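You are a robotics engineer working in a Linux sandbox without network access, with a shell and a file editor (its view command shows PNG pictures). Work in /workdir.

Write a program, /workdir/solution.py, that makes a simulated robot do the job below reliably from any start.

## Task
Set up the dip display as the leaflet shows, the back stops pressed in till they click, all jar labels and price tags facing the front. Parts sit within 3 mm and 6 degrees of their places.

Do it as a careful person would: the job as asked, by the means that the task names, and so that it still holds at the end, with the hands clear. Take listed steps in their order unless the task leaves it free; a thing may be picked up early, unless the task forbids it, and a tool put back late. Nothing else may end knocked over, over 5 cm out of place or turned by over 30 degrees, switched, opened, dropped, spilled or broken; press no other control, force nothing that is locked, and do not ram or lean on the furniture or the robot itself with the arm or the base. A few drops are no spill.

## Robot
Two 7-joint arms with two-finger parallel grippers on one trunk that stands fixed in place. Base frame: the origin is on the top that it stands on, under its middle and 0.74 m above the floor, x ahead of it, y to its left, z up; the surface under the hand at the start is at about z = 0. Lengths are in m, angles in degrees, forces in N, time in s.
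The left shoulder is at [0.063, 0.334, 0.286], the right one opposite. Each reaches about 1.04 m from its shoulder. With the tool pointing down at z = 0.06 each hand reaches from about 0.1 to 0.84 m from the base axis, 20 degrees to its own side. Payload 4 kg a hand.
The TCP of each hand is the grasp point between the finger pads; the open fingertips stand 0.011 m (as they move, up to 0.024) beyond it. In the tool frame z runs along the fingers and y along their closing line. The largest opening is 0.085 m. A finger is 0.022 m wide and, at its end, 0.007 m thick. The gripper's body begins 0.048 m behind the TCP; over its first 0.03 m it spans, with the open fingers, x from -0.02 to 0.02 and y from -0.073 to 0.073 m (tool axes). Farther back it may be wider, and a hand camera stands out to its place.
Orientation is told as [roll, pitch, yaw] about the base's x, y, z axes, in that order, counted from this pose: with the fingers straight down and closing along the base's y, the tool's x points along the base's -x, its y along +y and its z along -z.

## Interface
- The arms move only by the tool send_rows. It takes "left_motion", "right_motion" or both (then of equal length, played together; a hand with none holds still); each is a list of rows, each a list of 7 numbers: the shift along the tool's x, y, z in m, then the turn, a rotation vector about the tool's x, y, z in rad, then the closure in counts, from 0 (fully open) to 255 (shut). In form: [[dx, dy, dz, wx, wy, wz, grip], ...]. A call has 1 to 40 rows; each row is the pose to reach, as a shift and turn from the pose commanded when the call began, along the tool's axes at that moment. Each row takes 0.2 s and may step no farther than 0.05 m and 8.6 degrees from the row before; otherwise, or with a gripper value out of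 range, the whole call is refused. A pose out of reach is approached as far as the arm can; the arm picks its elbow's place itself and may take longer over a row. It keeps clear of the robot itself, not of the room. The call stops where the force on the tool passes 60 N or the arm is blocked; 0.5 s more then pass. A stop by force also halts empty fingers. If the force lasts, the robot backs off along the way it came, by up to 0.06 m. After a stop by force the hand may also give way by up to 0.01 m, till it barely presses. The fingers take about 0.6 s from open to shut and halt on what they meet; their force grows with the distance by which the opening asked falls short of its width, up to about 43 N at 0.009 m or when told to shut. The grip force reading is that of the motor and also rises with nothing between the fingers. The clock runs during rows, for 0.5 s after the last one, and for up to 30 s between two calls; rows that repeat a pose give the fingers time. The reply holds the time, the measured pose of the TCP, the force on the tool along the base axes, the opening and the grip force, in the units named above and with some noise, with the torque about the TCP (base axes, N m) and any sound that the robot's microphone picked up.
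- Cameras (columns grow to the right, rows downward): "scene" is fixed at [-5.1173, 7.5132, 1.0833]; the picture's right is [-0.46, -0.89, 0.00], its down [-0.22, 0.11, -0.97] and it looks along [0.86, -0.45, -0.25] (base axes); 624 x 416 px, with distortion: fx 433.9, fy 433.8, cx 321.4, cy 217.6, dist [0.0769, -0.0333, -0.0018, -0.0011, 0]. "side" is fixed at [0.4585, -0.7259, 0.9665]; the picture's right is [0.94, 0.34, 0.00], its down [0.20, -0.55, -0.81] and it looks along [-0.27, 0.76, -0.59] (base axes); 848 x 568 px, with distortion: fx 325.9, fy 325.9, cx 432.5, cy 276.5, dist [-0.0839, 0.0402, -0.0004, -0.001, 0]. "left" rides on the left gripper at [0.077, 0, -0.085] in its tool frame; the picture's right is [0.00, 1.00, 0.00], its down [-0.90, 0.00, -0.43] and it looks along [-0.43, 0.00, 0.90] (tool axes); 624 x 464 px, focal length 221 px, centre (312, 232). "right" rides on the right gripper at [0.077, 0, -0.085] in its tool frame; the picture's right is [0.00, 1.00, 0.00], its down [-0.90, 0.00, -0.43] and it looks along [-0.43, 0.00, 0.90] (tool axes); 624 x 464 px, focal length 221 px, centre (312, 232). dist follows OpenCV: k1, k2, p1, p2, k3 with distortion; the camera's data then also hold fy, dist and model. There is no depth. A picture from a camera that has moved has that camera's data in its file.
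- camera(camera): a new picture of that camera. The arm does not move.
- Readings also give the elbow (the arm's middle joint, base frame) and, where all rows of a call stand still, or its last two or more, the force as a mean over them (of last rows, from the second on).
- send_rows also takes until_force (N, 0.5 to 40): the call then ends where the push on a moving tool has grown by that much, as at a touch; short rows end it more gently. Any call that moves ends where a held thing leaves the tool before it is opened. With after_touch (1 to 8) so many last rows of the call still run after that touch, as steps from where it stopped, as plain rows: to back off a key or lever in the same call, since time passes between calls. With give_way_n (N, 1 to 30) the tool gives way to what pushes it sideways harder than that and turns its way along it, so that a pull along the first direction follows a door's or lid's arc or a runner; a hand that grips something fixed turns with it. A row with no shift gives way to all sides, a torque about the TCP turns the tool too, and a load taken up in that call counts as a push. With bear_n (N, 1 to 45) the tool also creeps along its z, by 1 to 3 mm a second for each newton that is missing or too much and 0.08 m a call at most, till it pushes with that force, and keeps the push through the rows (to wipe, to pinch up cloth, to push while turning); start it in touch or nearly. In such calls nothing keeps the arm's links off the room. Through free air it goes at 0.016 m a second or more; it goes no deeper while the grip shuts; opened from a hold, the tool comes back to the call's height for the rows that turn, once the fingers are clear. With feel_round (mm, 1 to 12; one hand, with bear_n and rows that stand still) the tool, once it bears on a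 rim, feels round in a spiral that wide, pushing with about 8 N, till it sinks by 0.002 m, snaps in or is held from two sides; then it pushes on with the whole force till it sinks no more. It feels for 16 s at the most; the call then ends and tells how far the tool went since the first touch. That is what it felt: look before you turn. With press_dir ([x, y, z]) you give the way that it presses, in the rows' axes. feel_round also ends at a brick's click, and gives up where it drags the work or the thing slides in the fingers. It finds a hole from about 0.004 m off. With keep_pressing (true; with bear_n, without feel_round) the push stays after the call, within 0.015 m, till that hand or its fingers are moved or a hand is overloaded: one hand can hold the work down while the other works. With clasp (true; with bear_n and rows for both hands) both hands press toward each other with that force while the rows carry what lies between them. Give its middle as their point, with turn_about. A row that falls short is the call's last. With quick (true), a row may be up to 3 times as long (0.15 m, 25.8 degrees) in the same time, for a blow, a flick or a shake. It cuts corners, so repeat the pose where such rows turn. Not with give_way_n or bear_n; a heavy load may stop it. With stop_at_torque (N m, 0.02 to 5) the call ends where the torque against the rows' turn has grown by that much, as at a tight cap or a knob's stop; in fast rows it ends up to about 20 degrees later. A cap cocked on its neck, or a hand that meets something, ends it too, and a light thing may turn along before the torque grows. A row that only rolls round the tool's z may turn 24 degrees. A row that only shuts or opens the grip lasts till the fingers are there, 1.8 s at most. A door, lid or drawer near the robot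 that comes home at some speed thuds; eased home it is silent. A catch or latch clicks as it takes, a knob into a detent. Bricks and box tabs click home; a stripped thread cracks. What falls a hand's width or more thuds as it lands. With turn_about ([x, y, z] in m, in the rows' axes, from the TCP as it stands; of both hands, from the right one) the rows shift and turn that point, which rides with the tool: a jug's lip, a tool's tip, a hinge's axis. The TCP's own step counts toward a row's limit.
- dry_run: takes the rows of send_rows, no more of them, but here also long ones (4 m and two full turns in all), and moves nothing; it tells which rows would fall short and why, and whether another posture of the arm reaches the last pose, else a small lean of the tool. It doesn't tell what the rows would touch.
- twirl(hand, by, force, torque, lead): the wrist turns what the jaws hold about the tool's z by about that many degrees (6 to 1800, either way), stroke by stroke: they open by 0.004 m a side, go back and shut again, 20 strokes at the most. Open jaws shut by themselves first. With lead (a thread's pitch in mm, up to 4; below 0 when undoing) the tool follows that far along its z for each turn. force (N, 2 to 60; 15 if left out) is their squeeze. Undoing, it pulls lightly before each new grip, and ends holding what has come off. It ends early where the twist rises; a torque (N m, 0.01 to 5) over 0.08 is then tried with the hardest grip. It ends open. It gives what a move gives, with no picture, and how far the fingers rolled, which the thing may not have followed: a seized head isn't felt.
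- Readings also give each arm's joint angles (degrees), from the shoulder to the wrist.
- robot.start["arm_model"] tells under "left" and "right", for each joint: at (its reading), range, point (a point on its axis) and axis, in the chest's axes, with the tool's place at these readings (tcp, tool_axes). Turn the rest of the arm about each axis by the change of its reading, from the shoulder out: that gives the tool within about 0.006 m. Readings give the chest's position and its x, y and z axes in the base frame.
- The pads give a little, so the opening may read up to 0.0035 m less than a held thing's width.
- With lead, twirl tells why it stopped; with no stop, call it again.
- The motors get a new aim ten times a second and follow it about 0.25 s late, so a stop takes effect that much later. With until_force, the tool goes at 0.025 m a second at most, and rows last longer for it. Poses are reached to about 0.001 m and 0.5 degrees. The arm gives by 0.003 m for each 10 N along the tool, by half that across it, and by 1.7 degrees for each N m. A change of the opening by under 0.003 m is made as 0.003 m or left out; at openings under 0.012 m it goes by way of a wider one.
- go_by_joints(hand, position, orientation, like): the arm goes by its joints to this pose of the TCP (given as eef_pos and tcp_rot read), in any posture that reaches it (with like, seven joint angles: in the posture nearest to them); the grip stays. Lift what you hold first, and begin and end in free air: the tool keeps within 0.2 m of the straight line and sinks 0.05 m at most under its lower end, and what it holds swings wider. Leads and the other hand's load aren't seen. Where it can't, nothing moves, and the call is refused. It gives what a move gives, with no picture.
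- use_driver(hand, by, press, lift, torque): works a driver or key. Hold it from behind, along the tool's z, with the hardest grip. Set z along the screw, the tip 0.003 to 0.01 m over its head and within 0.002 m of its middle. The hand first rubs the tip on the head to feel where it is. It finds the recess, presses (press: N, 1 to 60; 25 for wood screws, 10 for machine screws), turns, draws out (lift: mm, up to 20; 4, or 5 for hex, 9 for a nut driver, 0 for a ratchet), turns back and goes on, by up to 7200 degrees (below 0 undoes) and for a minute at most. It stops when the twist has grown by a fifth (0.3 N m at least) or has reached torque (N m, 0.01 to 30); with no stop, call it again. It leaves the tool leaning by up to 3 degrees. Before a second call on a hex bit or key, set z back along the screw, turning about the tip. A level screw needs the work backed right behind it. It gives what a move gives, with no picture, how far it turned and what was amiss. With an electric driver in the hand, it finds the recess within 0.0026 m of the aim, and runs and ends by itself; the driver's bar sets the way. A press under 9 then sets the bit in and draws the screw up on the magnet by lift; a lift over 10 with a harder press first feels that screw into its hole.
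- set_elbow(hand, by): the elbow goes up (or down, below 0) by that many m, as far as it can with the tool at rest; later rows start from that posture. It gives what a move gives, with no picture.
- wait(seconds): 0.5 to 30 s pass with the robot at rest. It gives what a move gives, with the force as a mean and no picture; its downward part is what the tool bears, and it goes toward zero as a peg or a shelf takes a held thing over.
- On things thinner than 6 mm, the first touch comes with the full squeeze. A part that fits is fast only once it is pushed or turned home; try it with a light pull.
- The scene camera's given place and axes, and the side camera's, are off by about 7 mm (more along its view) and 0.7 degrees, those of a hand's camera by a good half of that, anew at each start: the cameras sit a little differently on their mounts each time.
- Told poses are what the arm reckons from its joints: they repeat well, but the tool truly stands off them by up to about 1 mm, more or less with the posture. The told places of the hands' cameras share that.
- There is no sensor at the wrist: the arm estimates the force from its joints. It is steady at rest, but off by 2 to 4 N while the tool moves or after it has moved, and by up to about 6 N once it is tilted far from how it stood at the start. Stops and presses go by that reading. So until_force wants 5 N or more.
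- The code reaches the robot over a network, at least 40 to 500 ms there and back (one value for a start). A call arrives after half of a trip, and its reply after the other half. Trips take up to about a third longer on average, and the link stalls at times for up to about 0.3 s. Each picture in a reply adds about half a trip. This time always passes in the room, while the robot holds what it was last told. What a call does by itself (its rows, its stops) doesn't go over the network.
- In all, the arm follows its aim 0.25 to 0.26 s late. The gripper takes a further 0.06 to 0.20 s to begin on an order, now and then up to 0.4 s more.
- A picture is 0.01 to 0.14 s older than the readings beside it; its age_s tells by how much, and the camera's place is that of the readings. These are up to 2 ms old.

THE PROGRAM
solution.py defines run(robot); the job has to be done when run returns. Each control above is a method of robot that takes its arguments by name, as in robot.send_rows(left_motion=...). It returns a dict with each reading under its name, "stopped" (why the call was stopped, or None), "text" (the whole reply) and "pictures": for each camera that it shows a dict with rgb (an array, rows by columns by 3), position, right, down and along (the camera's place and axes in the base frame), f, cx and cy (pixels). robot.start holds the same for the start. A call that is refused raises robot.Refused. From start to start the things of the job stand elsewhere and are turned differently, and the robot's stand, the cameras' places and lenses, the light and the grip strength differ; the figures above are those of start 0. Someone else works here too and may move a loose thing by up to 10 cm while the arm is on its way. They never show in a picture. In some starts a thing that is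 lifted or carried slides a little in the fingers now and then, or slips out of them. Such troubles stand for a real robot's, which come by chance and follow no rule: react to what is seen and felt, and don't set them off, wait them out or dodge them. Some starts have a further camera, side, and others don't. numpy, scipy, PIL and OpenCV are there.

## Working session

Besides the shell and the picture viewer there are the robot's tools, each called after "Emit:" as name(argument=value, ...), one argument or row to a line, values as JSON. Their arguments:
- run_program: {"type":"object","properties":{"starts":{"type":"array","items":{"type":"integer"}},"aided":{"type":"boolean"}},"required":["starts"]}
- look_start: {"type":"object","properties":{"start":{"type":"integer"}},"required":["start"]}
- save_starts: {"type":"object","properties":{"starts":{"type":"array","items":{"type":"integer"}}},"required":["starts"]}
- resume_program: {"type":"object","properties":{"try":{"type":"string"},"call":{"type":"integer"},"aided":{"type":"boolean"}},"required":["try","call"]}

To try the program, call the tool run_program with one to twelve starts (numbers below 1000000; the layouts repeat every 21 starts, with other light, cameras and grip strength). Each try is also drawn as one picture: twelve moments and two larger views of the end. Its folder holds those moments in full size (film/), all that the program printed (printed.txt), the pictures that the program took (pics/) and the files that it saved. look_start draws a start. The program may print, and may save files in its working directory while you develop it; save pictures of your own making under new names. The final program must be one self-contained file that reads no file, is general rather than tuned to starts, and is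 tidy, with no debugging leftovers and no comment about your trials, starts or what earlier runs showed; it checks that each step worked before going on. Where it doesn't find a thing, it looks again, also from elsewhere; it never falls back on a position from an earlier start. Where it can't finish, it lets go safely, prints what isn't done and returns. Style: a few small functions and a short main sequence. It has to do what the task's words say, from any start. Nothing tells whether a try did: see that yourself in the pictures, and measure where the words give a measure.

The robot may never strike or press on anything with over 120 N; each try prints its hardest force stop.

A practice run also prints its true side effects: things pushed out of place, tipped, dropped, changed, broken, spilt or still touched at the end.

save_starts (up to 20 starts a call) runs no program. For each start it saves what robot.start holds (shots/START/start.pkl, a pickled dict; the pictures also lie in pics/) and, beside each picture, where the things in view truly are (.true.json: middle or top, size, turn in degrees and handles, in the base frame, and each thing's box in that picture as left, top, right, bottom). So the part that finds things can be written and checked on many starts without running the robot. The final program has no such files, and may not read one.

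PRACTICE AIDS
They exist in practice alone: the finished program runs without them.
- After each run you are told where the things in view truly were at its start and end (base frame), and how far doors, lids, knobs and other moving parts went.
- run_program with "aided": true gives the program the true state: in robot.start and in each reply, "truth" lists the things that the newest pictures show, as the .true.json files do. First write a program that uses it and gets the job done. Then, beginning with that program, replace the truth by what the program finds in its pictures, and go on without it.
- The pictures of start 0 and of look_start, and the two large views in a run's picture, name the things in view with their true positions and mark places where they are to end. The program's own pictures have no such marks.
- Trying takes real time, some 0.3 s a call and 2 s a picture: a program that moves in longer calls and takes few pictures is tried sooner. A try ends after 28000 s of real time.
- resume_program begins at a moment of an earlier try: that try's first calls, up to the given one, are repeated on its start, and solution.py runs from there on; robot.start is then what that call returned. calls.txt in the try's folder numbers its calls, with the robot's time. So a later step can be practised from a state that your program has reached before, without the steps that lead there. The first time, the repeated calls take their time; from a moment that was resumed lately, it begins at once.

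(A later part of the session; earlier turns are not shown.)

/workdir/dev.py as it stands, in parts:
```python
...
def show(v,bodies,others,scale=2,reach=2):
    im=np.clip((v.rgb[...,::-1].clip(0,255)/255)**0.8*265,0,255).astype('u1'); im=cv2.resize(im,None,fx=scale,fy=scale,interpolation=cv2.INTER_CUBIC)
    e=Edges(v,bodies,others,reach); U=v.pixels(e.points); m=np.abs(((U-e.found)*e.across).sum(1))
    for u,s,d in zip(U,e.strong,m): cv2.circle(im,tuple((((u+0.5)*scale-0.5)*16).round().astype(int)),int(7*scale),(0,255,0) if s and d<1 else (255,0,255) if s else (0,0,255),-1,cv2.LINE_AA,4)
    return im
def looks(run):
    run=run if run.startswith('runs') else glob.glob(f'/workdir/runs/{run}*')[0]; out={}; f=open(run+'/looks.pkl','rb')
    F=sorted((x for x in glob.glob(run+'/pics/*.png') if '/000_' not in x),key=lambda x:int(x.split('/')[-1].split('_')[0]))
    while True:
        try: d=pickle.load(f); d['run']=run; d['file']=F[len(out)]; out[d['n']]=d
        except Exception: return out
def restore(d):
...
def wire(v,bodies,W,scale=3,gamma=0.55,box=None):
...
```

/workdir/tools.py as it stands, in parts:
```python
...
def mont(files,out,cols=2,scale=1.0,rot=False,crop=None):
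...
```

Emit:
run_program(
  starts=[21,22,23,26,28],
  aided=true,
)

```text
start 21: the program ran to its end; ended at 152 s after 82 calls; force stops 0; side effects: dips divider0 is still touched; picture: runs/012_start21/film.png
truly, at the start (base frame, m): lane divider middle [0.273, 0.416, 0.034], turned -84.0 degrees; lane divider middle [0.277, 0.38, 0.034], turned -84.0 degrees; lane divider middle [0.281, 0.344, 0.034], turned -84.0 degrees; lane divider middle [0.285, 0.309, 0.034], turned -84.0 degrees; front fence middle [0.269, 0.452, 0.023], turned 6.0 degrees; red price tag middle [0.149, -0.103, 0.026], turned -82.0 degrees; red bean curd jar middle [0.335, -0.195, 0.037], turned -130.0 degrees; red bean curd jar middle [0.423, -0.296, 0.037], turned -21.0 degrees; yellow price tag middle [0.159, -0.177, 0.026], turned -82.0 degrees; yellow sesame dip jar middle [0.334, -0.302, 0.037], turned -65.0 degrees; yellow sesame dip jar middle [0.433, -0.038, 0.037], turned -123.0 degrees; green price tag middle [0.17, -0.251, 0.026], turned -82.0 degrees; green chive dip jar middle [0.337, -0.103, 0.037], turned -31.0 degrees; green chive dip jar middle [0.431, -0.199, 0.037], turned -116.0 degrees; offer flag middle [0.241, -0.293, 0.083], turned 8.0 degrees; back stop middle [0.214, -0.094, 0.037], turned -82.0 degrees
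truly, at the end (base frame, m): lane divider middle [0.292, 0.201, 0.046], turned -91.0 degrees; lane divider middle [0.277, 0.38, 0.034], turned -84.0 degrees; lane divider middle [0.281, 0.344, 0.034], turned -84.0 degrees; lane divider middle [0.285, 0.309, 0.034], turned -84.0 degrees; front fence middle [0.269, 0.452, 0.023], turned 6.0 degrees; red price tag middle [0.149, -0.103, 0.026], turned -82.0 degrees; red bean curd jar middle [0.423, -0.296, 0.037], turned -21.0 degrees; yellow price tag middle [0.159, -0.177, 0.026], turned -82.0 degrees; yellow sesame dip jar middle [0.334, -0.302, 0.037], turned -65.0 degrees; yellow sesame dip jar middle [0.433, -0.038, 0.037], turned -123.0 degrees; green price tag middle [0.17, -0.251, 0.026], turned -82.0 degrees; green chive dip jar middle [0.431, -0.199, 0.037], turned -116.0 degrees; offer flag middle [0.241, -0.293, 0.083], turned 8.0 degrees; back stop middle [0.214, -0.094, 0.037], turned -82.0 degrees; back stop middle [0.224, -0.168, 0.037], turned -82.0 degrees; back stop middle [0.234, -0.242, 0.037], turned -82.0 degrees
Not done: the left hand did not get through: out of reach
END t=152 cpu=23 calls=82

start 22: the program ran to its end; ended at 333 s after 258 calls; force stops 0; side effects: none; picture: runs/012_start22/film.png
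truly, at the start (base frame, m): red price tag middle [0.068, -0.484, 0.026], turned -83.0 degrees; red bean curd jar middle [0.285, -0.545, 0.037], turned -130.0 degrees; red bean curd jar middle [0.437, -0.655, 0.037], turned -21.0 degrees; yellow price tag middle [0.078, -0.559, 0.026], turned -83.0 degrees; yellow sesame dip jar middle [0.268, -0.642, 0.037], turned -74.0 degrees; yellow sesame dip jar middle [0.389, -0.426, 0.037], turned -88.0 degrees; green price tag middle [0.088, -0.633, 0.026], turned -83.0 degrees; green chive dip jar middle [0.258, -0.45, 0.037], turned -31.0 degrees; green chive dip jar middle [0.44, -0.558, 0.037], turned -126.0 degrees; offer flag middle [0.159, -0.675, 0.083], turned 7.0 degrees; back stop middle [0.133, -0.476, 0.037], turned -83.0 degrees; back stop middle [0.143, -0.55, 0.037], turned -83.0 degrees; back stop middle [0.152, -0.624, 0.037], turned -83.0 degrees; leaflet middle [0.555, -0.2, 0.133], turned -85.0 degrees; shelf fittings carton middle [0.605, 0.19, 0.065], turned -88.0 degrees; tag holder middle [0.114, -0.564, 0.009], turned -83.0 degrees
truly, at the end (base frame, m): lane divider middle [0.24, -0.148, 0.034], turned -90.0 degrees; lane divider middle [0.24, -0.216, 0.034], turned -90.0 degrees; lane divider middle [0.24, -0.284, 0.034], turned -90.0 degrees; lane divider middle [0.24, -0.352, 0.034], turned -90.0 degrees; front fence middle [0.175, 0.093, 0.023], turned 27.0 degrees; red price tag middle [0.068, -0.484, 0.026], turned -83.0 degrees; red bean curd jar middle [0.285, -0.545, 0.037], turned -130.0 degrees; red bean curd jar middle [0.437, -0.655, 0.037], turned -21.0 degrees; yellow price tag middle [0.078, -0.558, 0.026], turned -83.0 degrees; yellow sesame dip jar middle [0.268,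 -0.642, 0.037], turned -74.0 degrees; yellow sesame dip jar middle [0.389, -0.426, 0.037], turned -88.0 degrees; green price tag middle [0.088, -0.633, 0.026], turned -83.0 degrees; green chive dip jar middle [0.258, -0.45, 0.037], turned -31.0 degrees; green chive dip jar middle [0.44, -0.558, 0.037], turned -126.0 degrees; offer flag middle [0.159, -0.675, 0.083], turned 7.0 degrees; back stop middle [0.287, -0.25, 0.039], turned -90.0 degrees
Not done: the stop is not where it was
END t=332 cpu=30 calls=258

start 23: the program ran to its end; ended at 267 s after 181 calls; force stops 0; side effects: dips divider3 is still touched; picture: runs/012_start23/film.png
truly, at the start (base frame, m): lane divider middle [0.347, 0.484, 0.034], turned -100.0 degrees; lane divider middle [0.341, 0.448, 0.034], turned -100.0 degrees; lane divider middle [0.335, 0.413, 0.034], turned -100.0 degrees; lane divider middle [0.328, 0.377, 0.034], turned -100.0 degrees; front fence middle [0.353, 0.519, 0.023], turned -10.0 degrees; red price tag middle [0.178, -0.034, 0.026], turned -111.0 degrees; red bean curd jar middle [0.335, -0.095, 0.037], turned -130.0 degrees; red bean curd jar middle [0.432, -0.223, 0.037], turned -30.0 degrees; yellow price tag middle [0.151, -0.104, 0.026], turned -111.0 degrees; yellow sesame dip jar middle [0.339, -0.218, 0.037], turned -75.0 degrees; yellow sesame dip jar middle [0.43, 0.008, 0.037], turned -107.0 degrees; green price tag middle [0.124, -0.173, 0.026], turned -111.0 degrees; green chive dip jar middle [0.335, -0.01, 0.037], turned -35.0 degrees; green chive dip jar middle [0.485, -0.085, 0.037], turned -147.0 degrees; offer flag middle [0.166, -0.245, 0.083], turned -21.0 degrees; back stop middle [0.239, -0.057, 0.037],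 turned -111.0 degrees
truly, at the end (base frame, m): lane divider middle [0.29, 0.234, 0.034], turned -90.0 degrees; lane divider middle [0.29, 0.302, 0.034], turned -90.0 degrees; lane divider middle [0.29, 0.166, 0.034], turned -90.0 degrees; lane divider middle [0.29, 0.098, 0.038], turned -90.0 degrees; front fence middle [0.353, 0.519, 0.023], turned -10.0 degrees; red price tag middle [0.178, -0.034, 0.026], turned -111.0 degrees; red bean curd jar middle [0.335, -0.095, 0.037], turned -130.0 degrees; red bean curd jar middle [0.432, -0.223, 0.037], turned -30.0 degrees; yellow price tag middle [0.151, -0.104, 0.026], turned -111.0 degrees; yellow sesame dip jar middle [0.339, -0.218, 0.037], turned -75.0 degrees; yellow sesame dip jar middle [0.43, 0.008, 0.037], turned -107.0 degrees; green price tag middle [0.124, -0.173, 0.026], turned -111.0 degrees; green chive dip jar middle [0.335, -0.01, 0.037], turned -35.0 degrees; green chive dip jar middle [0.485, -0.085, 0.037], turned -147.0 degrees; offer flag middle [0.166, -0.245, 0.083], turned -21.0 degrees; back stop middle [0.239, -0.057, 0.037], turned -111.0 degrees
Not done: the divider does not go in
END t=267 cpu=26 calls=181

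start 26: the program ran to its end; ended at 398 s after 310 calls; force stops 0; side effects: none; picture: runs/012_start26/film.png
truly, at the start (base frame, m): lane divider middle [0.241, 0.549, 0.034], turned -80.0 degrees; lane divider middle [0.248, 0.514, 0.034], turned -80.0 degrees; lane divider middle [0.254, 0.478, 0.034], turned -80.0 degrees; lane divider middle [0.26, 0.443, 0.034], turned -80.0 degrees; front fence middle [0.235, 0.585, 0.023], turned 10.0 degrees; red bean curd jar middle [0.285, -0.045, 0.037], turned -130.0 degrees; red bean curd jar middle [0.388, -0.138, 0.037], turned -55.0 degrees; yellow sesame dip jar middle [0.293, -0.142, 0.037], turned -62.0 degrees; yellow sesame dip jar middle [0.387, 0.115, 0.037], turned -131.0 degrees; green chive dip jar middle [0.288, 0.048, 0.037], turned -16.0 degrees; green chive dip jar middle [0.417, -0.029, 0.037], turned -99.0 degrees; offer flag middle [0.156, -0.163, 0.083], turned -10.0 degrees; back stop middle [0.19, 0.035, 0.037], turned -100.0 degrees; back stop middle [0.178, -0.039, 0.037], turned -100.0 degrees; back stop middle [0.165, -0.112, 0.037], turned -100.0 degrees; fence holder middle [0.248, 0.514, 0.01], turned -80.0 degrees
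truly, at the end (base frame, m): lane divider middle [0.24, 0.216, 0.034], turned -90.0 degrees; lane divider middle [0.24, 0.284, 0.034], turned -90.0 degrees; lane divider middle [0.24, 0.352, 0.034], turned -90.0 degrees; lane divider middle [0.24, 0.148, 0.034], turned -90.0 degrees; front fence middle [0.153, 0.249, 0.023], turned -90.0 degrees; red price tag middle [0.126, 0.047, 0.026], turned -100.0 degrees; red bean curd jar middle [0.347, -0.017, 0.037], turned -131.0 degrees; red bean curd jar middle [0.388, -0.138, 0.037], turned -55.0 degrees; yellow price tag middle [0.114, -0.027, 0.026], turned -100.0 degrees; yellow sesame dip jar middle [0.293, -0.142, 0.037], turned -62.0 degrees; yellow sesame dip jar middle [0.387, 0.115, 0.037], turned -131.0 degrees; green price tag middle [0.101, -0.101, 0.026], turned -100.0 degrees; green chive dip jar middle [0.288, 0.048, 0.037], turned -16.0 degrees; green chive dip jar middle [0.417, -0.029, 0.037], turned -99.0 degrees; offer flag middle [0.156, -0.163, 0.083], turned -10.0 degrees; back stop middle [0.287, 0.318, 0.039], turned -91.0 degrees
Not done: the red jar is not where it was
END t=398 cpu=33 calls=310

start 28: the program ran to its end; ended at 184 s after 85 calls; force stops 0; side effects: dips divider3 is still touched; picture: runs/012_start28/film.png
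truly, at the start (base frame, m): lane divider middle [0.186, 0.193, 0.034], turned -90.0 degrees; lane divider middle [0.186, 0.157, 0.034], turned -90.0 degrees; lane divider middle [0.186, 0.121, 0.034], turned -90.0 degrees; lane divider middle [0.186, 0.085, 0.034], turned -90.0 degrees; front fence middle [0.186, 0.229, 0.023], turned 0.0 degrees; red price tag middle [0.185, -0.346, 0.026], turned -94.0 degrees; red bean curd jar middle [0.335, -0.395, 0.037], turned -130.0 degrees; red bean curd jar middle [0.501, -0.439, 0.037], turned -10.0 degrees; yellow sesame dip jar middle [0.345, -0.492, 0.037], turned -63.0 degrees; yellow sesame dip jar middle [0.445, -0.303, 0.037], turned -115.0 degrees; green chive dip jar middle [0.338, -0.3, 0.037], turned -25.0 degrees; green chive dip jar middle [0.42, -0.395, 0.037], turned -130.0 degrees; offer flag middle [0.236, -0.551, 0.083], turned -4.0 degrees; back stop middle [0.25, -0.351, 0.037], turned -94.0 degrees; back stop middle [0.244, -0.425, 0.037], turned -94.0 degrees; back stop middle [0.239, -0.5, 0.037], turned -94.0 degrees
truly, at the end (base frame, m): lane divider middle [0.186, 0.193, 0.034], turned -90.0 degrees; lane divider middle [0.186, 0.157, 0.034], turned -90.0 degrees; lane divider middle [0.186, 0.121, 0.034], turned -90.0 degrees; lane divider middle [0.293, -0.203, 0.046], turned 90.0 degrees; front fence middle [0.186, 0.229, 0.023], turned 0.0 degrees; red price tag middle [0.185, -0.346, 0.026], turned -94.0 degrees; red bean curd jar middle [0.335, -0.395, 0.037], turned -130.0 degrees; red bean curd jar middle [0.501, -0.439, 0.037], turned -10.0 degrees; yellow price tag middle [0.18, -0.421, 0.026], turned -94.0 degrees; yellow sesame dip jar middle [0.345, -0.492, 0.037],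 turned -63.0 degrees; yellow sesame dip jar middle [0.445, -0.303, 0.037], turned -115.0 degrees; green price tag middle [0.174, -0.496, 0.026], turned -94.0 degrees; green chive dip jar middle [0.338, -0.3, 0.037], turned -25.0 degrees; green chive dip jar middle [0.42, -0.395, 0.037], turned -130.0 degrees; offer flag middle [0.236, -0.551, 0.083], turned -4.0 degrees; back stop middle [0.25, -0.351, 0.037], turned -94.0 degrees
Not done: the left hand did not get through: out of reach
END t=183 cpu=22 calls=85
```

```bash
cd /workdir; for s in 21 28; do echo == $s; awk '/^> install/,0' runs/012_start$s/log.txt | cut -c1-220; done; echo == 23; tail -22 runs/012_start23/log.txt | cut -c1-200; echo == 22;  awk '/^> install.*stop/,0' runs/012_start22/log.txt | cut -c1-200
```

```text
== 21
> install #65 t=110 divider None [  0. 102.   8.]/0.0
 = next_move [divider@[288.5 308.1   8. ]/6] [291.9 201.4   8. ]/-0.8 -> [1.07 divider@[277.5 415.6   8. ]/6 left grasp(w4 [ 3.  0. 46.] lean10) [291.9 201.4   8. ]/-0.8] (0.9s)
 > pick #65 t=110 left divider@[277.5 415.6   8. ]/6 grasp(w4 [ 3.  0. 46.] lean10)
  look #70 left (pick) divider true-est [-4.5  0.4  0. ] yaw 0.2 tilt 0
  = align divider@[277.5 415.6   8. ]/6 -> [-4.2  0.8  0.5]/-0.1 (0.1s)
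      #72 t=140 send_rows left 10 [276.7 416.6  54. ] F [0.2, -0.3, -1.2] gap 0.0165  
  look #77 left (pick) divider* true-est [-1.2  0.2  0.2] yaw 0.3 tilt 0
 > put #78 t=147 left grasp(w4 [ 3.  0. 46.] lean10) [291.9 201.4   8. ]/-0.8 0.012
      #82 t=152 send_rows left  [294.7 201.3  89. ] F [-6.4, -1.6, 46.2] gap 0.004  
 !! put: Trouble the left hand did not get through: out of reach
!! install: Trouble the left hand did not get through: out of reach
Not done: the left hand did not get through: out of reach
END t=152 cpu=23 calls=82
== 28
> install #67 t=134 divider None [   0. -102.    8.]/0.0
 = next_move [divider@[185.2  84.8   8. ]/0] [ 289.6 -201.6    8. ]/-0.2 -> [0.641 divider@[185.2  84.8   8. ]/0 left grasp(w4 [ 3.  0. 46.] lean10) [ 289.6 -201.6    8. ]/179.8] (1.0s)
 > pick #67 t=134 left divider@[185.2  84.8   8. ]/0 grasp(w4 [ 3.  0. 46.] lean10)
  look #72 left (pick) divider true-est [ 0.8  0.2 -0. ] yaw -0.1 tilt 0
  = align divider@[185.2  84.8   8. ]/0 -> [0.5 1.3 0.9]/-0.4 (0.1s)
      #74 t=166 send_rows left 10 [188.4  85.1  55.3] F [2.4, -1.5, -0.6] gap 0.0157  
  look #79 left (pick) divider* true-est [-0.2 -0.1 -0.6] yaw 0.3 tilt 0
 > put #80 t=173 left grasp(w4 [ 3.  0. 46.] lean10) [ 289.6 -201.6    8. ]/179.8 0.012
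      #85 t=183 send_rows left  [ 290.6 -207.7   90.1] F [2.0, -1.5, 25.5] gap 0.0049  
 !! put: Trouble the left hand did not get through: out of reach
!! install: Trouble the left hand did not get through: out of reach
Not done: the left hand did not get through: out of reach
END t=183 cpu=22 calls=85
== 23
  = align base@[289.7 200.2   0.1]/-0 -> [ 0.3 -0.4  0.5]/0.0 (0.1s)
      #137 t=217 send_rows left 15 [292.1 166.   53.7] F [-0.9, 0.6, 3.5] gap 0.0041 stopped in row 7 (left hand): touch 
  look #140 left (put) divider true-est [ 0.3  0.  -0.4] yaw 0.3 tilt 0; red jar true-est [-4.4  3.3 -0. ] yaw 58.5 tilt 0; green jar true-est [-7.1  5.2  0. ] yaw -51.3 tilt 0
> install #140 t=220 divider None [   0. -102.    8.]/0.0
 = next_move [divider@[327.9 377.    7.8]/-10] [289.4  97.9   8.5]/-0.3 -> [0.39 divider@[327.9 377.    7.8]/-10 left grasp(w4 [ 3.  0. 46.] lean10) [289.4  97.9   8.5]/-0.3] (0.2s)
 > pick #140 t=220 left divider@[327.9 377.    7.8]/-10 grasp(w4 [ 3.  0. 46.] lean10)
  look #145 left (pick) divider true-est [ 0.1 -0.   0.2] yaw 0.1 tilt 0; red jar true-est [-4.4  3.3 -0. ] yaw 58.5 tilt 0; green jar true-est [-7.1  5.2  0. ] yaw -51.3 tilt 0
  = align divider@[327.9 377.    7.8]/-10 -> [-0.2 -0.1  4.8]/-0.1 (0.1s)
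      #147 t=228 send_rows left 10 [329.8 375.9  56. ] F [1.3, 2.0, 1.5] gap 0.0159  
  look #152 left (pick) divider* true-est [-0.2 -0.7 -1.5] yaw 0.2 tilt 0; red jar true-est [-4.4  3.3 -0. ] yaw 58.5 tilt 0; green jar true-est [-7.1  5.2  0. ] yaw -51.3 tilt 0
 > put #153 t=235 left grasp(w4 [ 3.  0. 46.] lean10) [289.4  97.9   8.5]/-0.3 0.012
  look #158 left (put) divider* true-est [ 0.1 -0.7 -8. ] yaw 0.2 tilt 1; red jar true-est [-4.4  3.3 -0. ] yaw 58.5 tilt 0; green jar true-est [-7.1  5.2  0. ] yaw -51.3 tilt 0
  = align base@[289.8 199.9   0.4]/-0 -> [ 0.2  0.  -0.6]/-0.1 (0.1s)
      #160 t=244 send_rows left 15 [291.9  97.6  63. ] F [1.3, 0.6, 1.0] gap 0.0041 stopped in row 5 (left hand): touch 
      #165 t=249 send_rows left 15 [292.1  99.   63.2] F [-0.5, -2.2, 1.0] gap 0.0041 stopped in row 4 (left hand): touch 
      #170 t=254 send_rows left 15 [292.1  97.4  63.1] F [0.2, 2.6, 1.8] gap 0.0041 stopped in row 3 (left hand): touch 
      #175 t=260 send_rows left 15 [292.6  98.   62.9] F [0.4, 1.8, 0.1] gap 0.0041 stopped in row 4 (left hand): touch 
      #180 t=266 send_rows left 15 [292.   98.2  63.1] F [0.7, 0.8, 0.4] gap 0.0041 stopped in row 4 (left hand): touch 
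 !! put: Trouble the divider does not go in
!! install: Trouble the divider does not go in
Not done: the divider does not go in
END t=267 cpu=26 calls=181
== 22
> install #199 t=263 stop None [ 47. -68.   8.]/0.0
 = next_move [stop@[ 132.8 -476.4    6. ]/7] [ 289.  -317.3    8.2]/0.8 -> [3.56 stop@[ 142.4 -550.8    6. ]/7 right grasp(w12 [ 4.  0. 50.] lean10) [ 289.  -317.3    8.2]/0.8] (0.7s)
 > pick #199 t=263 right stop@[ 142.4 -550.8    6. ]/7 grasp(w12 [ 4.  0. 50.] lean10)
  look #208 right (pick) stop true-est [-9.1 74.8 -0. ] yaw -0.4 tilt 0
  = align stop@[ 142.4 -550.8    6. ]/7 -> [-0.   0.1 -1.8]/0.1 (0.1s)
      #210 t=281 send_rows right 10 [ 148.1 -549.8   56.7] F [1.8, 0.1, 0.0] gap 0.0221  
  look #215 right (pick) stop* true-est [-10.4  74.3  -0.1] yaw -0.5 tilt 0
 > put #216 t=287 right grasp(w12 [ 4.  0. 50.] lean10) [ 289.  -317.3    8.2]/0.8 0.012
  look #221 right (put) stop* true-est [-0.4  0.   0.1] yaw 0.3 tilt 0
  = align base@[ 241.1 -249.9    0.3]/1 -> [ 2.5  2.1 -1.4]/-0.7 (0.1s)
      #225 t=296 send_rows right 15 [ 291.  -318.1   59.1] F [0.1, 2.0, -3.5] gap 0.0119 stopped in row 7 (right hand): touch ['heard: snap']
  look #228 right (put) stop true-est [-154.5 -157.5   -2.4] yaw 6.9 tilt 0
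> install #228 t=299 stop None [47.  0.  8.]/0.0
 = next_move [stop@[ 133.7 -476.     5.8]/7] [ 287.6 -250.6    8.1]/0.1 -> [5.15 stop@[ 133.7 -476.     5.8]/7 right grasp(w12 [10.  0. 56.] lean30) [ 287.6 -250.6    8.1]/0.1] (0.4s)
 > pick #228 t=299 right stop@[ 133.7 -476.     5.8]/7 grasp(w12 [10.  0. 56.] lean30)
  look #233 right (pick) stop true-est [-0.6 -0.1  0.2] yaw -0.5 tilt 0
  = align stop@[ 133.7 -476.     5.8]/7 -> [-1.  -0.2  0.1]/0.1 (0.1s)
      #235 t=306 send_rows right 10 [ 143.8 -474.2   62.2] F [0.8, 2.3, 0.3] gap 0.0215  
  look #240 right (pick) stop* true-est [-0.4 -0.1  0.4] yaw -0.5 tilt 0
 > put #241 t=312 right grasp(w12 [10.  0. 56.] lean30) [ 287.6 -250.6    8.1]/0.1 0.012
  look #246 right (put) stop* true-est [-0.5  0.3  0.7] yaw -0.2 tilt 0
  = align base@[ 240.6 -250.7    0.2]/0 -> [0.1 0.8 0.2]/-0.1 (0.2s)
      #250 t=323 send_rows right 15 [ 297.9 -250.1   63.4] F [1.4, 1.9, -2.5] gap 0.0119 stopped in row 7 (right hand): touch ['heard: snap']
  look #253 right (put) stop true-est [-0.2  0.1  0.1] yaw 0.0 tilt 0
> install #253 t=325 stop None [47. 68.  8.]/0.0
 = next_move [stop@[ 153.  -624.8    6.3]/8] [ 287.4 -182.2    7.7]/-0.0 -> [7.26 stop@[ 153.  -624.8    6.3]/8 right grasp(w3 [-14.  19.  76.] lean10) [ 287.4 -182.2    7.7]/-0.0] (0.3s)
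 > pick #253 t=325 right stop@[ 153.  -624.8    6.3]/8 grasp(w3 [-14.  19.  76.] lean10)
  look #258 right (pick) stop true-est [133.9 374.6   1.7] yaw -7.5 tilt 0
  = align stop@[ 153.  -624.8    6.3]/8 -> [-1.  -0.3 -0.4]/0.0 (0.1s)
 !! pick: Trouble the stop is not where it was
!! install: Trouble the stop is not where it was
Not done: the stop is not where it was
END t=332 cpu=30 calls=258
```

```bash
cd /workdir && awk '/^--- 76 /,0' runs/012_start21/texts.txt | grep -v '^right\|^chest\|truth\|elbow\|joint' | tr '\n' ' ' | sed 's/---/\n/g' | cut -c1-400; echo;  awk '/^--- 78 /,0' runs/012_start28/texts.txt | grep -v '^right\|^chest\|truth\|elbow\|joint' | tr '\n' ' ' | sed 's/---/\n/g' | cut -c1-400; echo; awk '/^--- 151 /,/^--- 159/' runs/012_start23/texts.txt | grep -v '^right\|^chest\|truth\|elbow\|joint' | tr '\n' ' ' | sed 's/---/\n/g' | cut -c1-400; cat > t13.py <<'E'
from dev import *
L=looks('012_start23'); O=[]
for n in (152,158):
    v,W,h=restore(L[n]); O.append(wire(v,[h],W,2))
for s in (21,28): O.append(cv2.resize(cv2.imread(f'runs/012_start{s}/film.png')[600:,690:1230],None,fx=2.3,fy=2.3)[::-1,::-1])
mont(O,'m1.png',2,0.75,rot=True)
E
OMP_NUM_THREADS=1 python t13.py
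```

```text
 76 send_rows [('left_motion', 2)] t: 144.5 left_eef_pos: [0.2763, 0.4159, 0.0545] left_tcp_rot: [0.1, -10.0, -174.1] left_ft_force: [-1.2, 0.0, 1.5] left_mean force: [-1.36, -0.22, 1.43] left_torque: [0.17, -0.15, -0.07] left_finger_gap: 0.004 left_grip_force: 34.1 
 77 camera [('camera', 'left')] taken 
 78 send_rows [('left_motion', 4)] t: 146.6 left_eef_pos: [0.2769, 0.4165, 0.0785] left_tcp_rot: [0.1, -9.9, -174.2] left_ft_force: [-0.1, -1.7, 0.0] left_torque: [0.41, 0.09, -0.14] left_finger_gap: 0.004 left_grip_force: 8.0 
 79 dry_run [('left_motion', 10)] every row is in reach 
 80 send_rows [('left_motion', 2)] t: 148.1 left_eef_pos: [0.2761, 0.4167, 0.1344] left_tcp_rot: [0.1, -10.0, -174.3] left_ft_force: [0.4, -1.0, -0.8] left_torque: [0.17, -0.15, -0.15] left_finger_gap: 0.004 left_grip_force: 33.8 
 81 send_rows [('left_motion', 7)] t: 150.5 left_eef_pos: [0.2943, 0.2009, 0.1348] left_tcp_rot: [0.2, -9.9, 179.1] left_ft_force: [-0.5, -1.6, -0.8] left_torque: [0.41, 0.0, -0.14] left_finger_gap: 0.004 left_grip_force: 34.1 
 82 send_rows [('left_motion', 2)] t: 151.6 left_eef_pos: [0.2947, 0.2013, 0.089] left_tcp_rot: [0.3, -10.1, 179.1] left_ft_force: [-6.4, -1.6, 46.2] left_torque: [0.24, 0.11, -0.01] left_finger_gap: 0.004 left_grip_force: 33.6 


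 78 send_rows [('left_motion', 2)] t: 170.8 left_eef_pos: [0.1891, 0.0851, 0.0547] left_tcp_rot: [0.3, -9.7, 179.7] left_ft_force: [2.0, -0.9, 0.1] left_mean force: [1.99, -0.96, 0.34] left_torque: [0.22, 0.27, 0.05] left_finger_gap: 0.0041 left_grip_force: 33.0 head pan, tilt: [-28.6, 60.3] 
 79 camera [('camera', 'left')] taken 
 80 send_rows [('left_motion', 4)] t: 173.2 left_eef_pos: [0.1888, 0.0849, 0.0799] left_tcp_rot: [0.2, -10.1, 179.3] left_ft_force: [0.2, -0.9, 0.0] left_torque: [0.2, 0.07, -0.01] left_finger_gap: 0.0041 left_grip_force: 33.3 head pan, tilt: [-28.6, 60.3] 
 81 dry_run [('left_motion', 29)] every row is in reach 
 82 send_rows [('left_motion', 1)] t: 174.9 left_eef_pos: [0.1884, 0.0857, 0.095] left_tcp_rot: [0.6, -10.3, 179.2] left_ft_force: [1.8, -0.7, -0.5] left_torque: [0.11, 0.26, 0.07] left_finger_gap: 0.0041 left_grip_force: 33.1 head pan, tilt: [-28.6, 60.3] 
 83 send_rows [('left_motion', 20)] t: 179.9 left_eef_pos: [0.2808, -0.1269, 0.0937] left_tcp_rot: [-2.8, -4.8, 41.5] left_ft_force: [-0.5, 2.2, 1.5] left_torque: [-0.19, -0.02, -0.05] left_finger_gap: 0.0041 left_grip_force: 32.7 head pan, tilt: [-28.6, 60.3] 
 84 send_rows [('left_motion', 6)] t: 182.1 left_eef_pos: [0.2872, -0.2013, 0.0965] left_tcp_rot: [0.3, -9.9, -0.6] left_ft_force: [1.0, 0.0, 5.8] left_torque: [0.4, 0.42, 0.1] left_finger_gap: 0.0041 left_grip_force: 33.3 head pan, tilt: [-28.6, 60.3] 
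 85 send_rows [('left_motion', 1)] t: 183.4 left_eef_pos: [0.2906, -0.2077, 0.0901] left_tcp_rot: [-1.0, -10.3, -0.3] left_ft_force: [2.0, -1.5, 25.5] left_torque: [0.34, 0.27, -0.12] left_finger_gap: 0.0049 left_grip_force: 33.2 head pan, tilt: [-28.6, 60.3] 


 151 send_rows [('left_motion', 2)] t: 232.8 left_eef_pos: [0.3302, 0.3762, 0.0559] left_tcp_rot: [0.3, -9.8, 169.9] left_ft_force: [0.5, 2.7, 0.6] left_mean force: [0.49, 1.96, 0.72] left_torque: [-0.1, 0.05, 0.07] left_finger_gap: 0.0041 left_grip_force: 36.6 
 152 camera [('camera', 'left')] taken 
 153 send_rows [('left_motion', 4)] t: 234.9 left_eef_pos: [0.3309, 0.3762, 0.0816] left_tcp_rot: [0.4, -9.8, 169.8] left_ft_force: [0.1, 0.6, -0.4] left_torque: [0.08, 0.0, 0.0] left_finger_gap: 0.0041 left_grip_force: 36.9 
 154 dry_run [('left_motion', 12)] every row is in reach 
 155 send_rows [('left_motion', 2)] t: 236.4 left_eef_pos: [0.3311, 0.3763, 0.1348] left_tcp_rot: [0.4, -9.8, 169.8] left_ft_force: [0.0, 0.5, -0.2] left_torque: [0.01, -0.02, -0.03] left_finger_gap: 0.0041 left_grip_force: 36.6 
 156 send_rows [('left_motion', 9)] t: 239.0 left_eef_pos: [0.2916, 0.0982, 0.1362] left_tcp_rot: [0.6, -10.0, 179.7] left_ft_force: [1.1, 1.4, 0.4] left_torque: [-0.13, 0.14, 0.0] left_finger_gap: 0.0041 left_grip_force: 36.7 
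 157 send_rows [('left_motion', 2)] t: 240.2 left_eef_pos: [0.2915, 0.0987, 0.0744] left_tcp_rot: [0.0, -10.2, 179.8] left_ft_force: [0.2, -0.4, 0.6] left_torque: [0.04, -0.18, 0.04] left_finger_gap: 0.0041 left_grip_force: 37.0 
 158 camera [('camera', 'left')] taken 
 159 send_rows [('left_motion', 1)] 
```

View /workdir/m1.png

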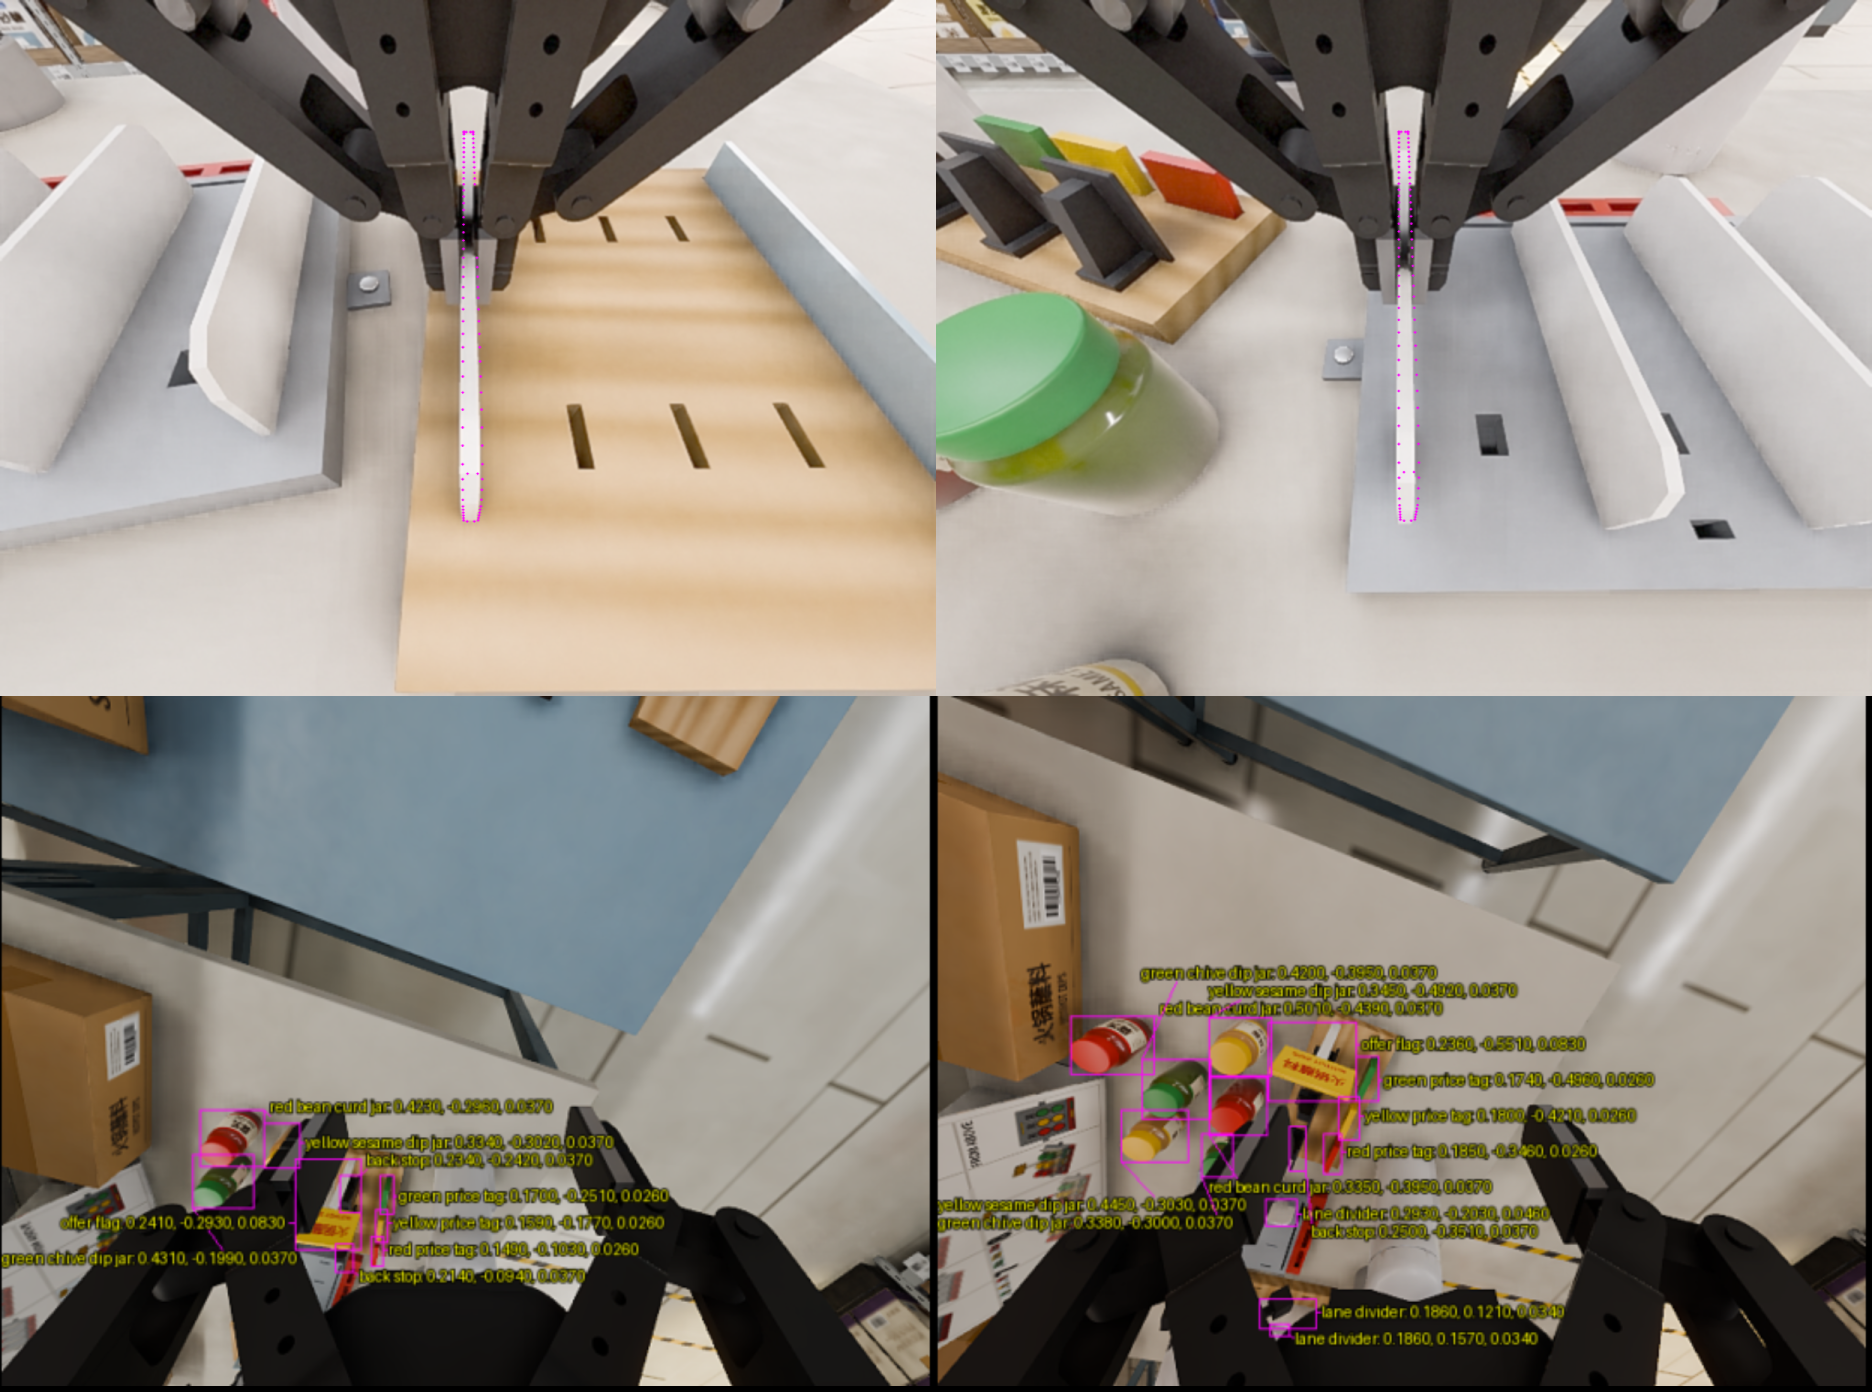

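```bash
cd /workdir && awk '/^> install.*stop/,0' runs/012_start26/log.txt | cut -c1-210 | grep -v "align\|next_move"; grep -h "locate\|calibrate" runs/012_start2[236]/log.txt | cut -c1-150; cat > t13.py <<'E'
from dev import *
O=[]
v,W,h=restore(looks('012_start22')[258]); O.append(show(v,[b for b in W if b.kind in('board','stop','tag','flag')],W,1.5))
L=looks('012_start26')
for n in list(L)[-3:]:
    v,W,h=restore(L[n]); O.append(show(v,[b for b in W if b.kind=='jar'],W,1.5))
mont(O,'m1.png',2,1,rot=True)
E
OMP_NUM_THREADS=1 python t13.py
```

```text
> install #166 t=225 stop None [47. 68.  8.]/0.0
 > pick #166 t=225 left stop@[190.4  38.4   6. ]/-12 grasp(w12 [ 4.  0. 50.] lean10)
  look #172 left (pick) stop true-est [-0.1 -3.4  0. ] yaw 2.0 tilt 0; red jar true-est [ 5.8 -0.4  0. ] yaw -37.2 tilt 0
      #174 t=233 send_rows left 10 [195.9  36.2  55.8] F [-1.9, -0.8, 1.9] gap 0.022  
  look #179 left (pick) stop* true-est [-0.9  0.2  0. ] yaw 0.3 tilt 0; red jar true-est [ 5.8 -0.4  0. ] yaw -37.2 tilt 0
 > put #180 t=238 left grasp(w12 [ 4.  0. 50.] lean10) [288.4 318.3   7.2]/-0.3 0.012
  look #185 left (put) stop* true-est [-1.5 -0.1  1. ] yaw 0.4 tilt 1; red jar true-est [ 5.8 -0.4  0. ] yaw -37.2 tilt 0
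      #189 t=248 send_rows left 15 [292.  318.3  58. ] F [1.7, -2.6, -3.2] gap 0.0121 stopped in row 7 (left hand): touch ['heard: snap']
  look #192 left (put) stop true-est [-0.1 -0.6  0.4] yaw -0.6 tilt 0; red jar true-est [ 5.8 -0.4  0. ] yaw -37.2 tilt 0
> install #192 t=251 stop None [47.  0.  8.]/0.0
 > pick #192 t=251 left stop@[178.5 -38.    6. ]/-10 grasp(w12 [ 4.  0. 50.] lean10)
  look #197 left (pick) stop true-est [108.5 356.    2. ] yaw 9.3 tilt 0; red jar true-est [ 5.8 -0.4  0. ] yaw -37.2 tilt 0
      #199 t=260 send_rows left 10 [182.7 -38.3  56.5] F [-1.7, -1.2, 2.3] gap 0.0217  
  look #204 left (pick) stop* true-est [107.8 356.3   2.1] yaw 9.2 tilt 0; red jar true-est [ 5.8 -0.4  0. ] yaw -37.2 tilt 0
 > put #205 t=265 left grasp(w12 [ 4.  0. 50.] lean10) [286.9 250.5   7.7]/-0.4 0.012
  look #210 left (put) stop* true-est [  0.9  67.1 -20. ] yaw -0.4 tilt 0; red jar true-est [ 5.8 -0.4  0. ] yaw -37.2 tilt 0
      #214 t=274 send_rows left 15 [291.6 250.5  59.2] F [-1.1, -1.5, 5.0] gap 0.0121 stopped in row 6 (left hand): touch 
  look #217 left (put) stop true-est [-0.2 67.2  0.5] yaw -0.7 tilt 0; red jar true-est [ 5.8 -0.4  0. ] yaw -37.2 tilt 0
 > press #217 t=277 stop@[287.5 250.7   7.5]/-0
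  look #223 left (press) stop true-est [-0.2 67.2  0.5] yaw -0.7 tilt 0; red jar true-est [ 5.8 -0.4  0. ] yaw -37.2 tilt 0
      #227 t=285 send_rows left 10 [294.4 250.5  88.9] F [-1.0, 0.3, 3.2] gap 0.0 stopped in row 3 (left hand): touch 
      #228 t=286 send_rows left  [294.6 250.6  88.7] F [-1.4, -0.3, 15.5] gap 0.0  
      #229 t=287 send_rows left  [296.2 250.1  88.2] F [-1.2, 0.9, 27.6] gap 0.0  
      #230 t=288 send_rows left  [295.  250.2  87.4] F [-4.1, -0.1, 39.5] gap 0.0  ['heard: snap']
> install #232 t=290 stop None [ 47. -68.   8.]/0.0
 > pick #232 t=290 left stop@[ 166.1 -112.2    6. ]/-10 grasp(w3 [-14.  19.  76.] lean10)
  look #236 left (pick) stop true-est [121.  430.1   2. ] yaw 9.2 tilt 0; red jar true-est [ 5.8 -0.4  0. ] yaw -37.2 tilt 0
      #238 t=298 send_rows left 10 [155.  -91.4  82.6] F [-1.6, 0.7, 2.6] gap 0.0149  
  look #243 left (pick) stop* true-est [121.7 362.5   2.1] yaw 10.1 tilt 0; red jar true-est [ 5.8 -0.4  0. ] yaw -37.2 tilt 0
 > put #244 t=303 left grasp(w3 [-14.  19.  76.] lean10) [287.  182.6   8. ]/-0.4 0.012
  look #249 left (put) stop* true-est [  0.9  67.7 -20.3] yaw 0.5 tilt 0; red jar true-est [ 5.8 -0.4  0. ] yaw -37.2 tilt 0
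      #253 t=313 send_rows left 15 [273.3 200.   84.1] F [-1.2, -0.7, 1.1] gap 0.004 stopped in row 7 (left hand): touch ['heard: snap']
  look #256 left (put) stop true-est [ -0.6 136.5  -0.1] yaw -0.6 tilt 0; red jar true-est [ 5.8 -0.4  0. ] yaw -37.2 tilt 0
> install #256 t=315 fence None [-87.   0.   6.]/0.0
 > pick #256 t=315 left fence@[235.9 585.7   5.4]/100 grasp(w4 [  0. -74.  44.] lean20)
  look #261 left (pick) fence true-est [-0.9 -0.7  0.6] yaw 0.4 tilt 0; red jar true-est [ 5.8 -0.4  0. ] yaw -37.2 tilt 0
      #263 t=324 send_rows left 10 [308.1 598.6  49. ] F [-1.2, -0.6, 3.0] gap 0.0149  
  look #268 left (pick) fence* true-est [-0.5 -1.3  0.4] yaw 0.6 tilt 1; red jar true-est [ 5.8 -0.4  0. ] yaw -37.2 tilt 0
 > put #269 t=329 left grasp(w4 [  0. -74.  44.] lean20) [154.4 250.5   6.1]/-0.4 0.012
  look #274 left (put) fence* true-est [-0.2  1.1  0.3] yaw 0.3 tilt 1; red jar true-est [ 5.8 -0.4  0. ] yaw -37.2 tilt 0
      #278 t=342 send_rows left 15 [153.3 175.5  51.6] F [-0.3, -0.7, 1.4] gap 0.004 stopped in row 14 (left hand): touch 
  look #281 left (put) fence true-est [-1.1 -1.2 -0.1] yaw 0.3 tilt 0; red jar true-est [ 5.8 -0.4  0. ] yaw -37.2 tilt 0
> install #281 t=344 jar red [ 1.5 68.  20. ]/0.0
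 > face #281 t=344 red jar@[279.2 -44.6  -0. ]/-3
  look #287 left (peek) red jar true-est [ 5.8 -0.4  0. ] yaw -37.2 tilt 0
  = read_label [] red jar@[284.7 -44.1  -0. ]/-3 [table@[0. 0. 0.]/0] -> [0.00302 0] (0.0s)
  look #291 left (peek) red jar true-est [62.3 27.1  0. ] yaw 4.8 tilt 0
  = read_label [] red jar@[284.8 -44.1  -0. ]/-46 [table@[0. 0. 0.]/0] -> [-0.629 -0.547] (0.0s)
      #292 t=366 set_elbow left 0.03277147774364497 [211.1 -70.6 100.9] F [-0.8, -0.4, 2.2] gap 0.0849  
  look #298 left (peek) red jar true-est [62.2 27.1  0. ] yaw -14.2 tilt 0
  = read_label [] red jar@[284.7 -44.1  -0. ]/-27 [table@[0. 0. 0.]/0] -> [-0.741 -0.751] (0.0s)
      #299 t=379 set_elbow left 0.0335775260307285 [302.8  33.   99.6] F [-1.6, 0.5, 1.5] gap 0.0849  
  look #305 left (peek) red jar true-est [62.3 27.1  0. ] yaw 0.8 tilt 0
  = read_label [] red jar@[284.8 -44.1  -0. ]/-42 [table@[0. 0. 0.]/0] -> [-0.809 -0.793] (0.0s)
 = face  -> [-0.809 -0.793] (1.6s)
 > pick #305 t=389 left red jar@[284.8 -44.1  -0. ]/-32 grasp(w46 [ 5. -0. 82.] lean20)
      #306 t=392 set_elbow left 0.032369292963081886 [210.5 -70.6 100.7] F [-1.6, 1.0, 1.6] gap 0.0849  
  look #310 left (pick) red jar true-est [62.2 27.1  0. ] yaw -9.2 tilt 0
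 !! pick: Trouble the red jar is not where it was
!! install: Trouble the red jar is not where it was
Not done: the red jar is not where it was
END t=398 cpu=33 calls=310
 = locate [] [base@[0. 0. 0.]/0] range(-48, 49, 6) -> [0.814 [base@[ 242.5 -253.     0. ]/0]] (1.9s)
 = calibrate right [] base@[ 242.5 -253.     0. ]/0 [table@[0. 0. 0.]/0] -> [0.903 4581] (0.6s)
 = calibrate left [] base@[ 239.7 -250.7    0. ]/-0 [table@[0. 0. 0.]/0] -> [0.879 4704] (0.7s)
 = locate [] [rack@[0. 0. 0.]/0] range(-48, 49, 6) -> [0.669 [rack@[208.9  28.    0. ]/27]] (3.3s)
 = locate [] [board@[0. 0. 0.]/0] range(-48, 49, 6) -> [0.813 [board@[ 113.9 -564.5    0. ]/7]] (4.9s)
 = locate [] [red jar@[0. 0. 0.]/0] [0] -> [0.808 [red jar@[ 436.5 -655.2   -0. ]/-0]] (1.1s)
 = locate [] [yellow jar@[0. 0. 0.]/0] [0] -> [0.542 [yellow jar@[ 268.1 -642.9    0. ]/0]] (1.4s)
 = locate [] [green jar@[0. 0. 0.]/0] [0] -> [0.64 [green jar@[ 440.2 -558.8    0. ]/1]] (0.9s)
 = locate [] [red jar@[0. 0. 0.]/0] [0] -> [0.671 [red jar@[ 284.1 -545.8    0. ]/0]] (0.9s)
 = locate [] [yellow jar@[0. 0. 0.]/0] [0] -> [0.169 [yellow jar@[ 123.2 -320.    -0. ]/0]] (1.5s)
 = locate [] [yellow jar@[0. 0. 0.]/0] [0] -> [0.693 [yellow jar@[ 388.7 -426.7    0. ]/0]] (1.3s)
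 = locate [] [green jar@[0. 0. 0.]/0] [0] -> [0.634 [green jar@[ 257.2 -450.5   -0. ]/0]] (1.3s)
 = locate [] [base@[0. 0. 0.]/0] range(-48, 49, 6) -> [0.883 [base@[283.2 203.8   0. ]/0]] (1.9s)
 = calibrate right [] base@[283.2 203.8   0. ]/0 [table@[0. 0. 0.]/0] -> [0.883 4802] (0.7s)
 = calibrate left [] base@[289.6 200.5  -0. ]/-1 [table@[0. 0. 0.]/0] -> [0.906 4841] (0.6s)
 = locate [] [rack@[0. 0. 0.]/0] range(-48, 49, 6) -> [0.763 [rack@[341.2 448.2   0. ]/-10]] (3.4s)
 = locate [] [board@[0. 0. 0.]/0] range(-48, 49, 6) -> [0.668 [board@[ 179.1 -124.7    0. ]/-22]] (5.0s)
 = locate [] [red jar@[0. 0. 0.]/0] [0] -> [0.46 [red jar@[ 436.4 -226.3    0. ]/2]] (1.4s)
 = locate [] [yellow jar@[0. 0. 0.]/0] [0] -> [0.577 [yellow jar@[ 338.  -216.6   -0. ]/-1]] (1.5s)
 = locate [] [green jar@[0. 0. 0.]/0] [0] -> [0.774 [green jar@[333.7  -9.7   0. ]/3]] (1.1s)
 = locate [] [red jar@[0. 0. 0.]/0] [0] -> [0.455 [red jar@[333.8 -94.2  -0. ]/-2]] (1.6s)
 = locate [] [yellow jar@[0. 0. 0.]/0] [0] -> [0.414 [yellow jar@[429.   7.  -0.]/0]] (1.4s)
 = locate [] [green jar@[0. 0. 0.]/0] [0] -> [0.443 [green jar@[492.1 -90.2  -0. ]/-6]] (1.2s)
 = locate [] [base@[0. 0. 0.]/0] range(-48, 49, 6) -> [0.856 [base@[236.8 252.6  -0. ]/0]] (1.9s)
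 = calibrate right [] base@[236.8 252.6  -0. ]/0 [table@[0. 0. 0.]/0] -> [0.898 4647] (0.7s)
 = calibrate left [] base@[239.4 250.3  -0. ]/-1 [table@[0. 0. 0.]/0] -> [0.879 4758] (0.7s)
 = locate [] [rack@[0. 0. 0.]/0] range(-48, 49, 6) -> [0.9 [rack@[251.2 513.5   0. ]/9]] (3.5s)
 = locate [] [board@[0. 0. 0.]/0] range(-48, 49, 6) -> [0.424 [board@[143.3 -38.5  -0. ]/-12]] (6.8s)
 = locate [] [red jar@[0. 0. 0.]/0] [0] -> [0.534 [red jar@[ 387.5 -138.4   -0. ]/-1]] (1.5s)
 = locate [] [yellow jar@[0. 0. 0.]/0] [0] -> [0.66 [yellow jar@[384.1 114.   -0. ]/2]] (1.1s)
 = locate [] [green jar@[0. 0. 0.]/0] [0] -> [0.612 [green jar@[284.1  48.5  -0. ]/5]] (0.9s)
 = locate [] [red jar@[0. 0. 0.]/0] [0] -> [0.489 [red jar@[279.2 -44.6  -0. ]/-3]] (1.4s)
 = locate [] [yellow jar@[0. 0. 0.]/0] [0] -> [0.634 [yellow jar@[ 291.5 -141.6    0. ]/-1]] (1.1s)
 = locate [] [green jar@[0. 0. 0.]/0] [0] -> [0.664 [green jar@[416.  -29.4  -0. ]/0]] (0.9s)
```

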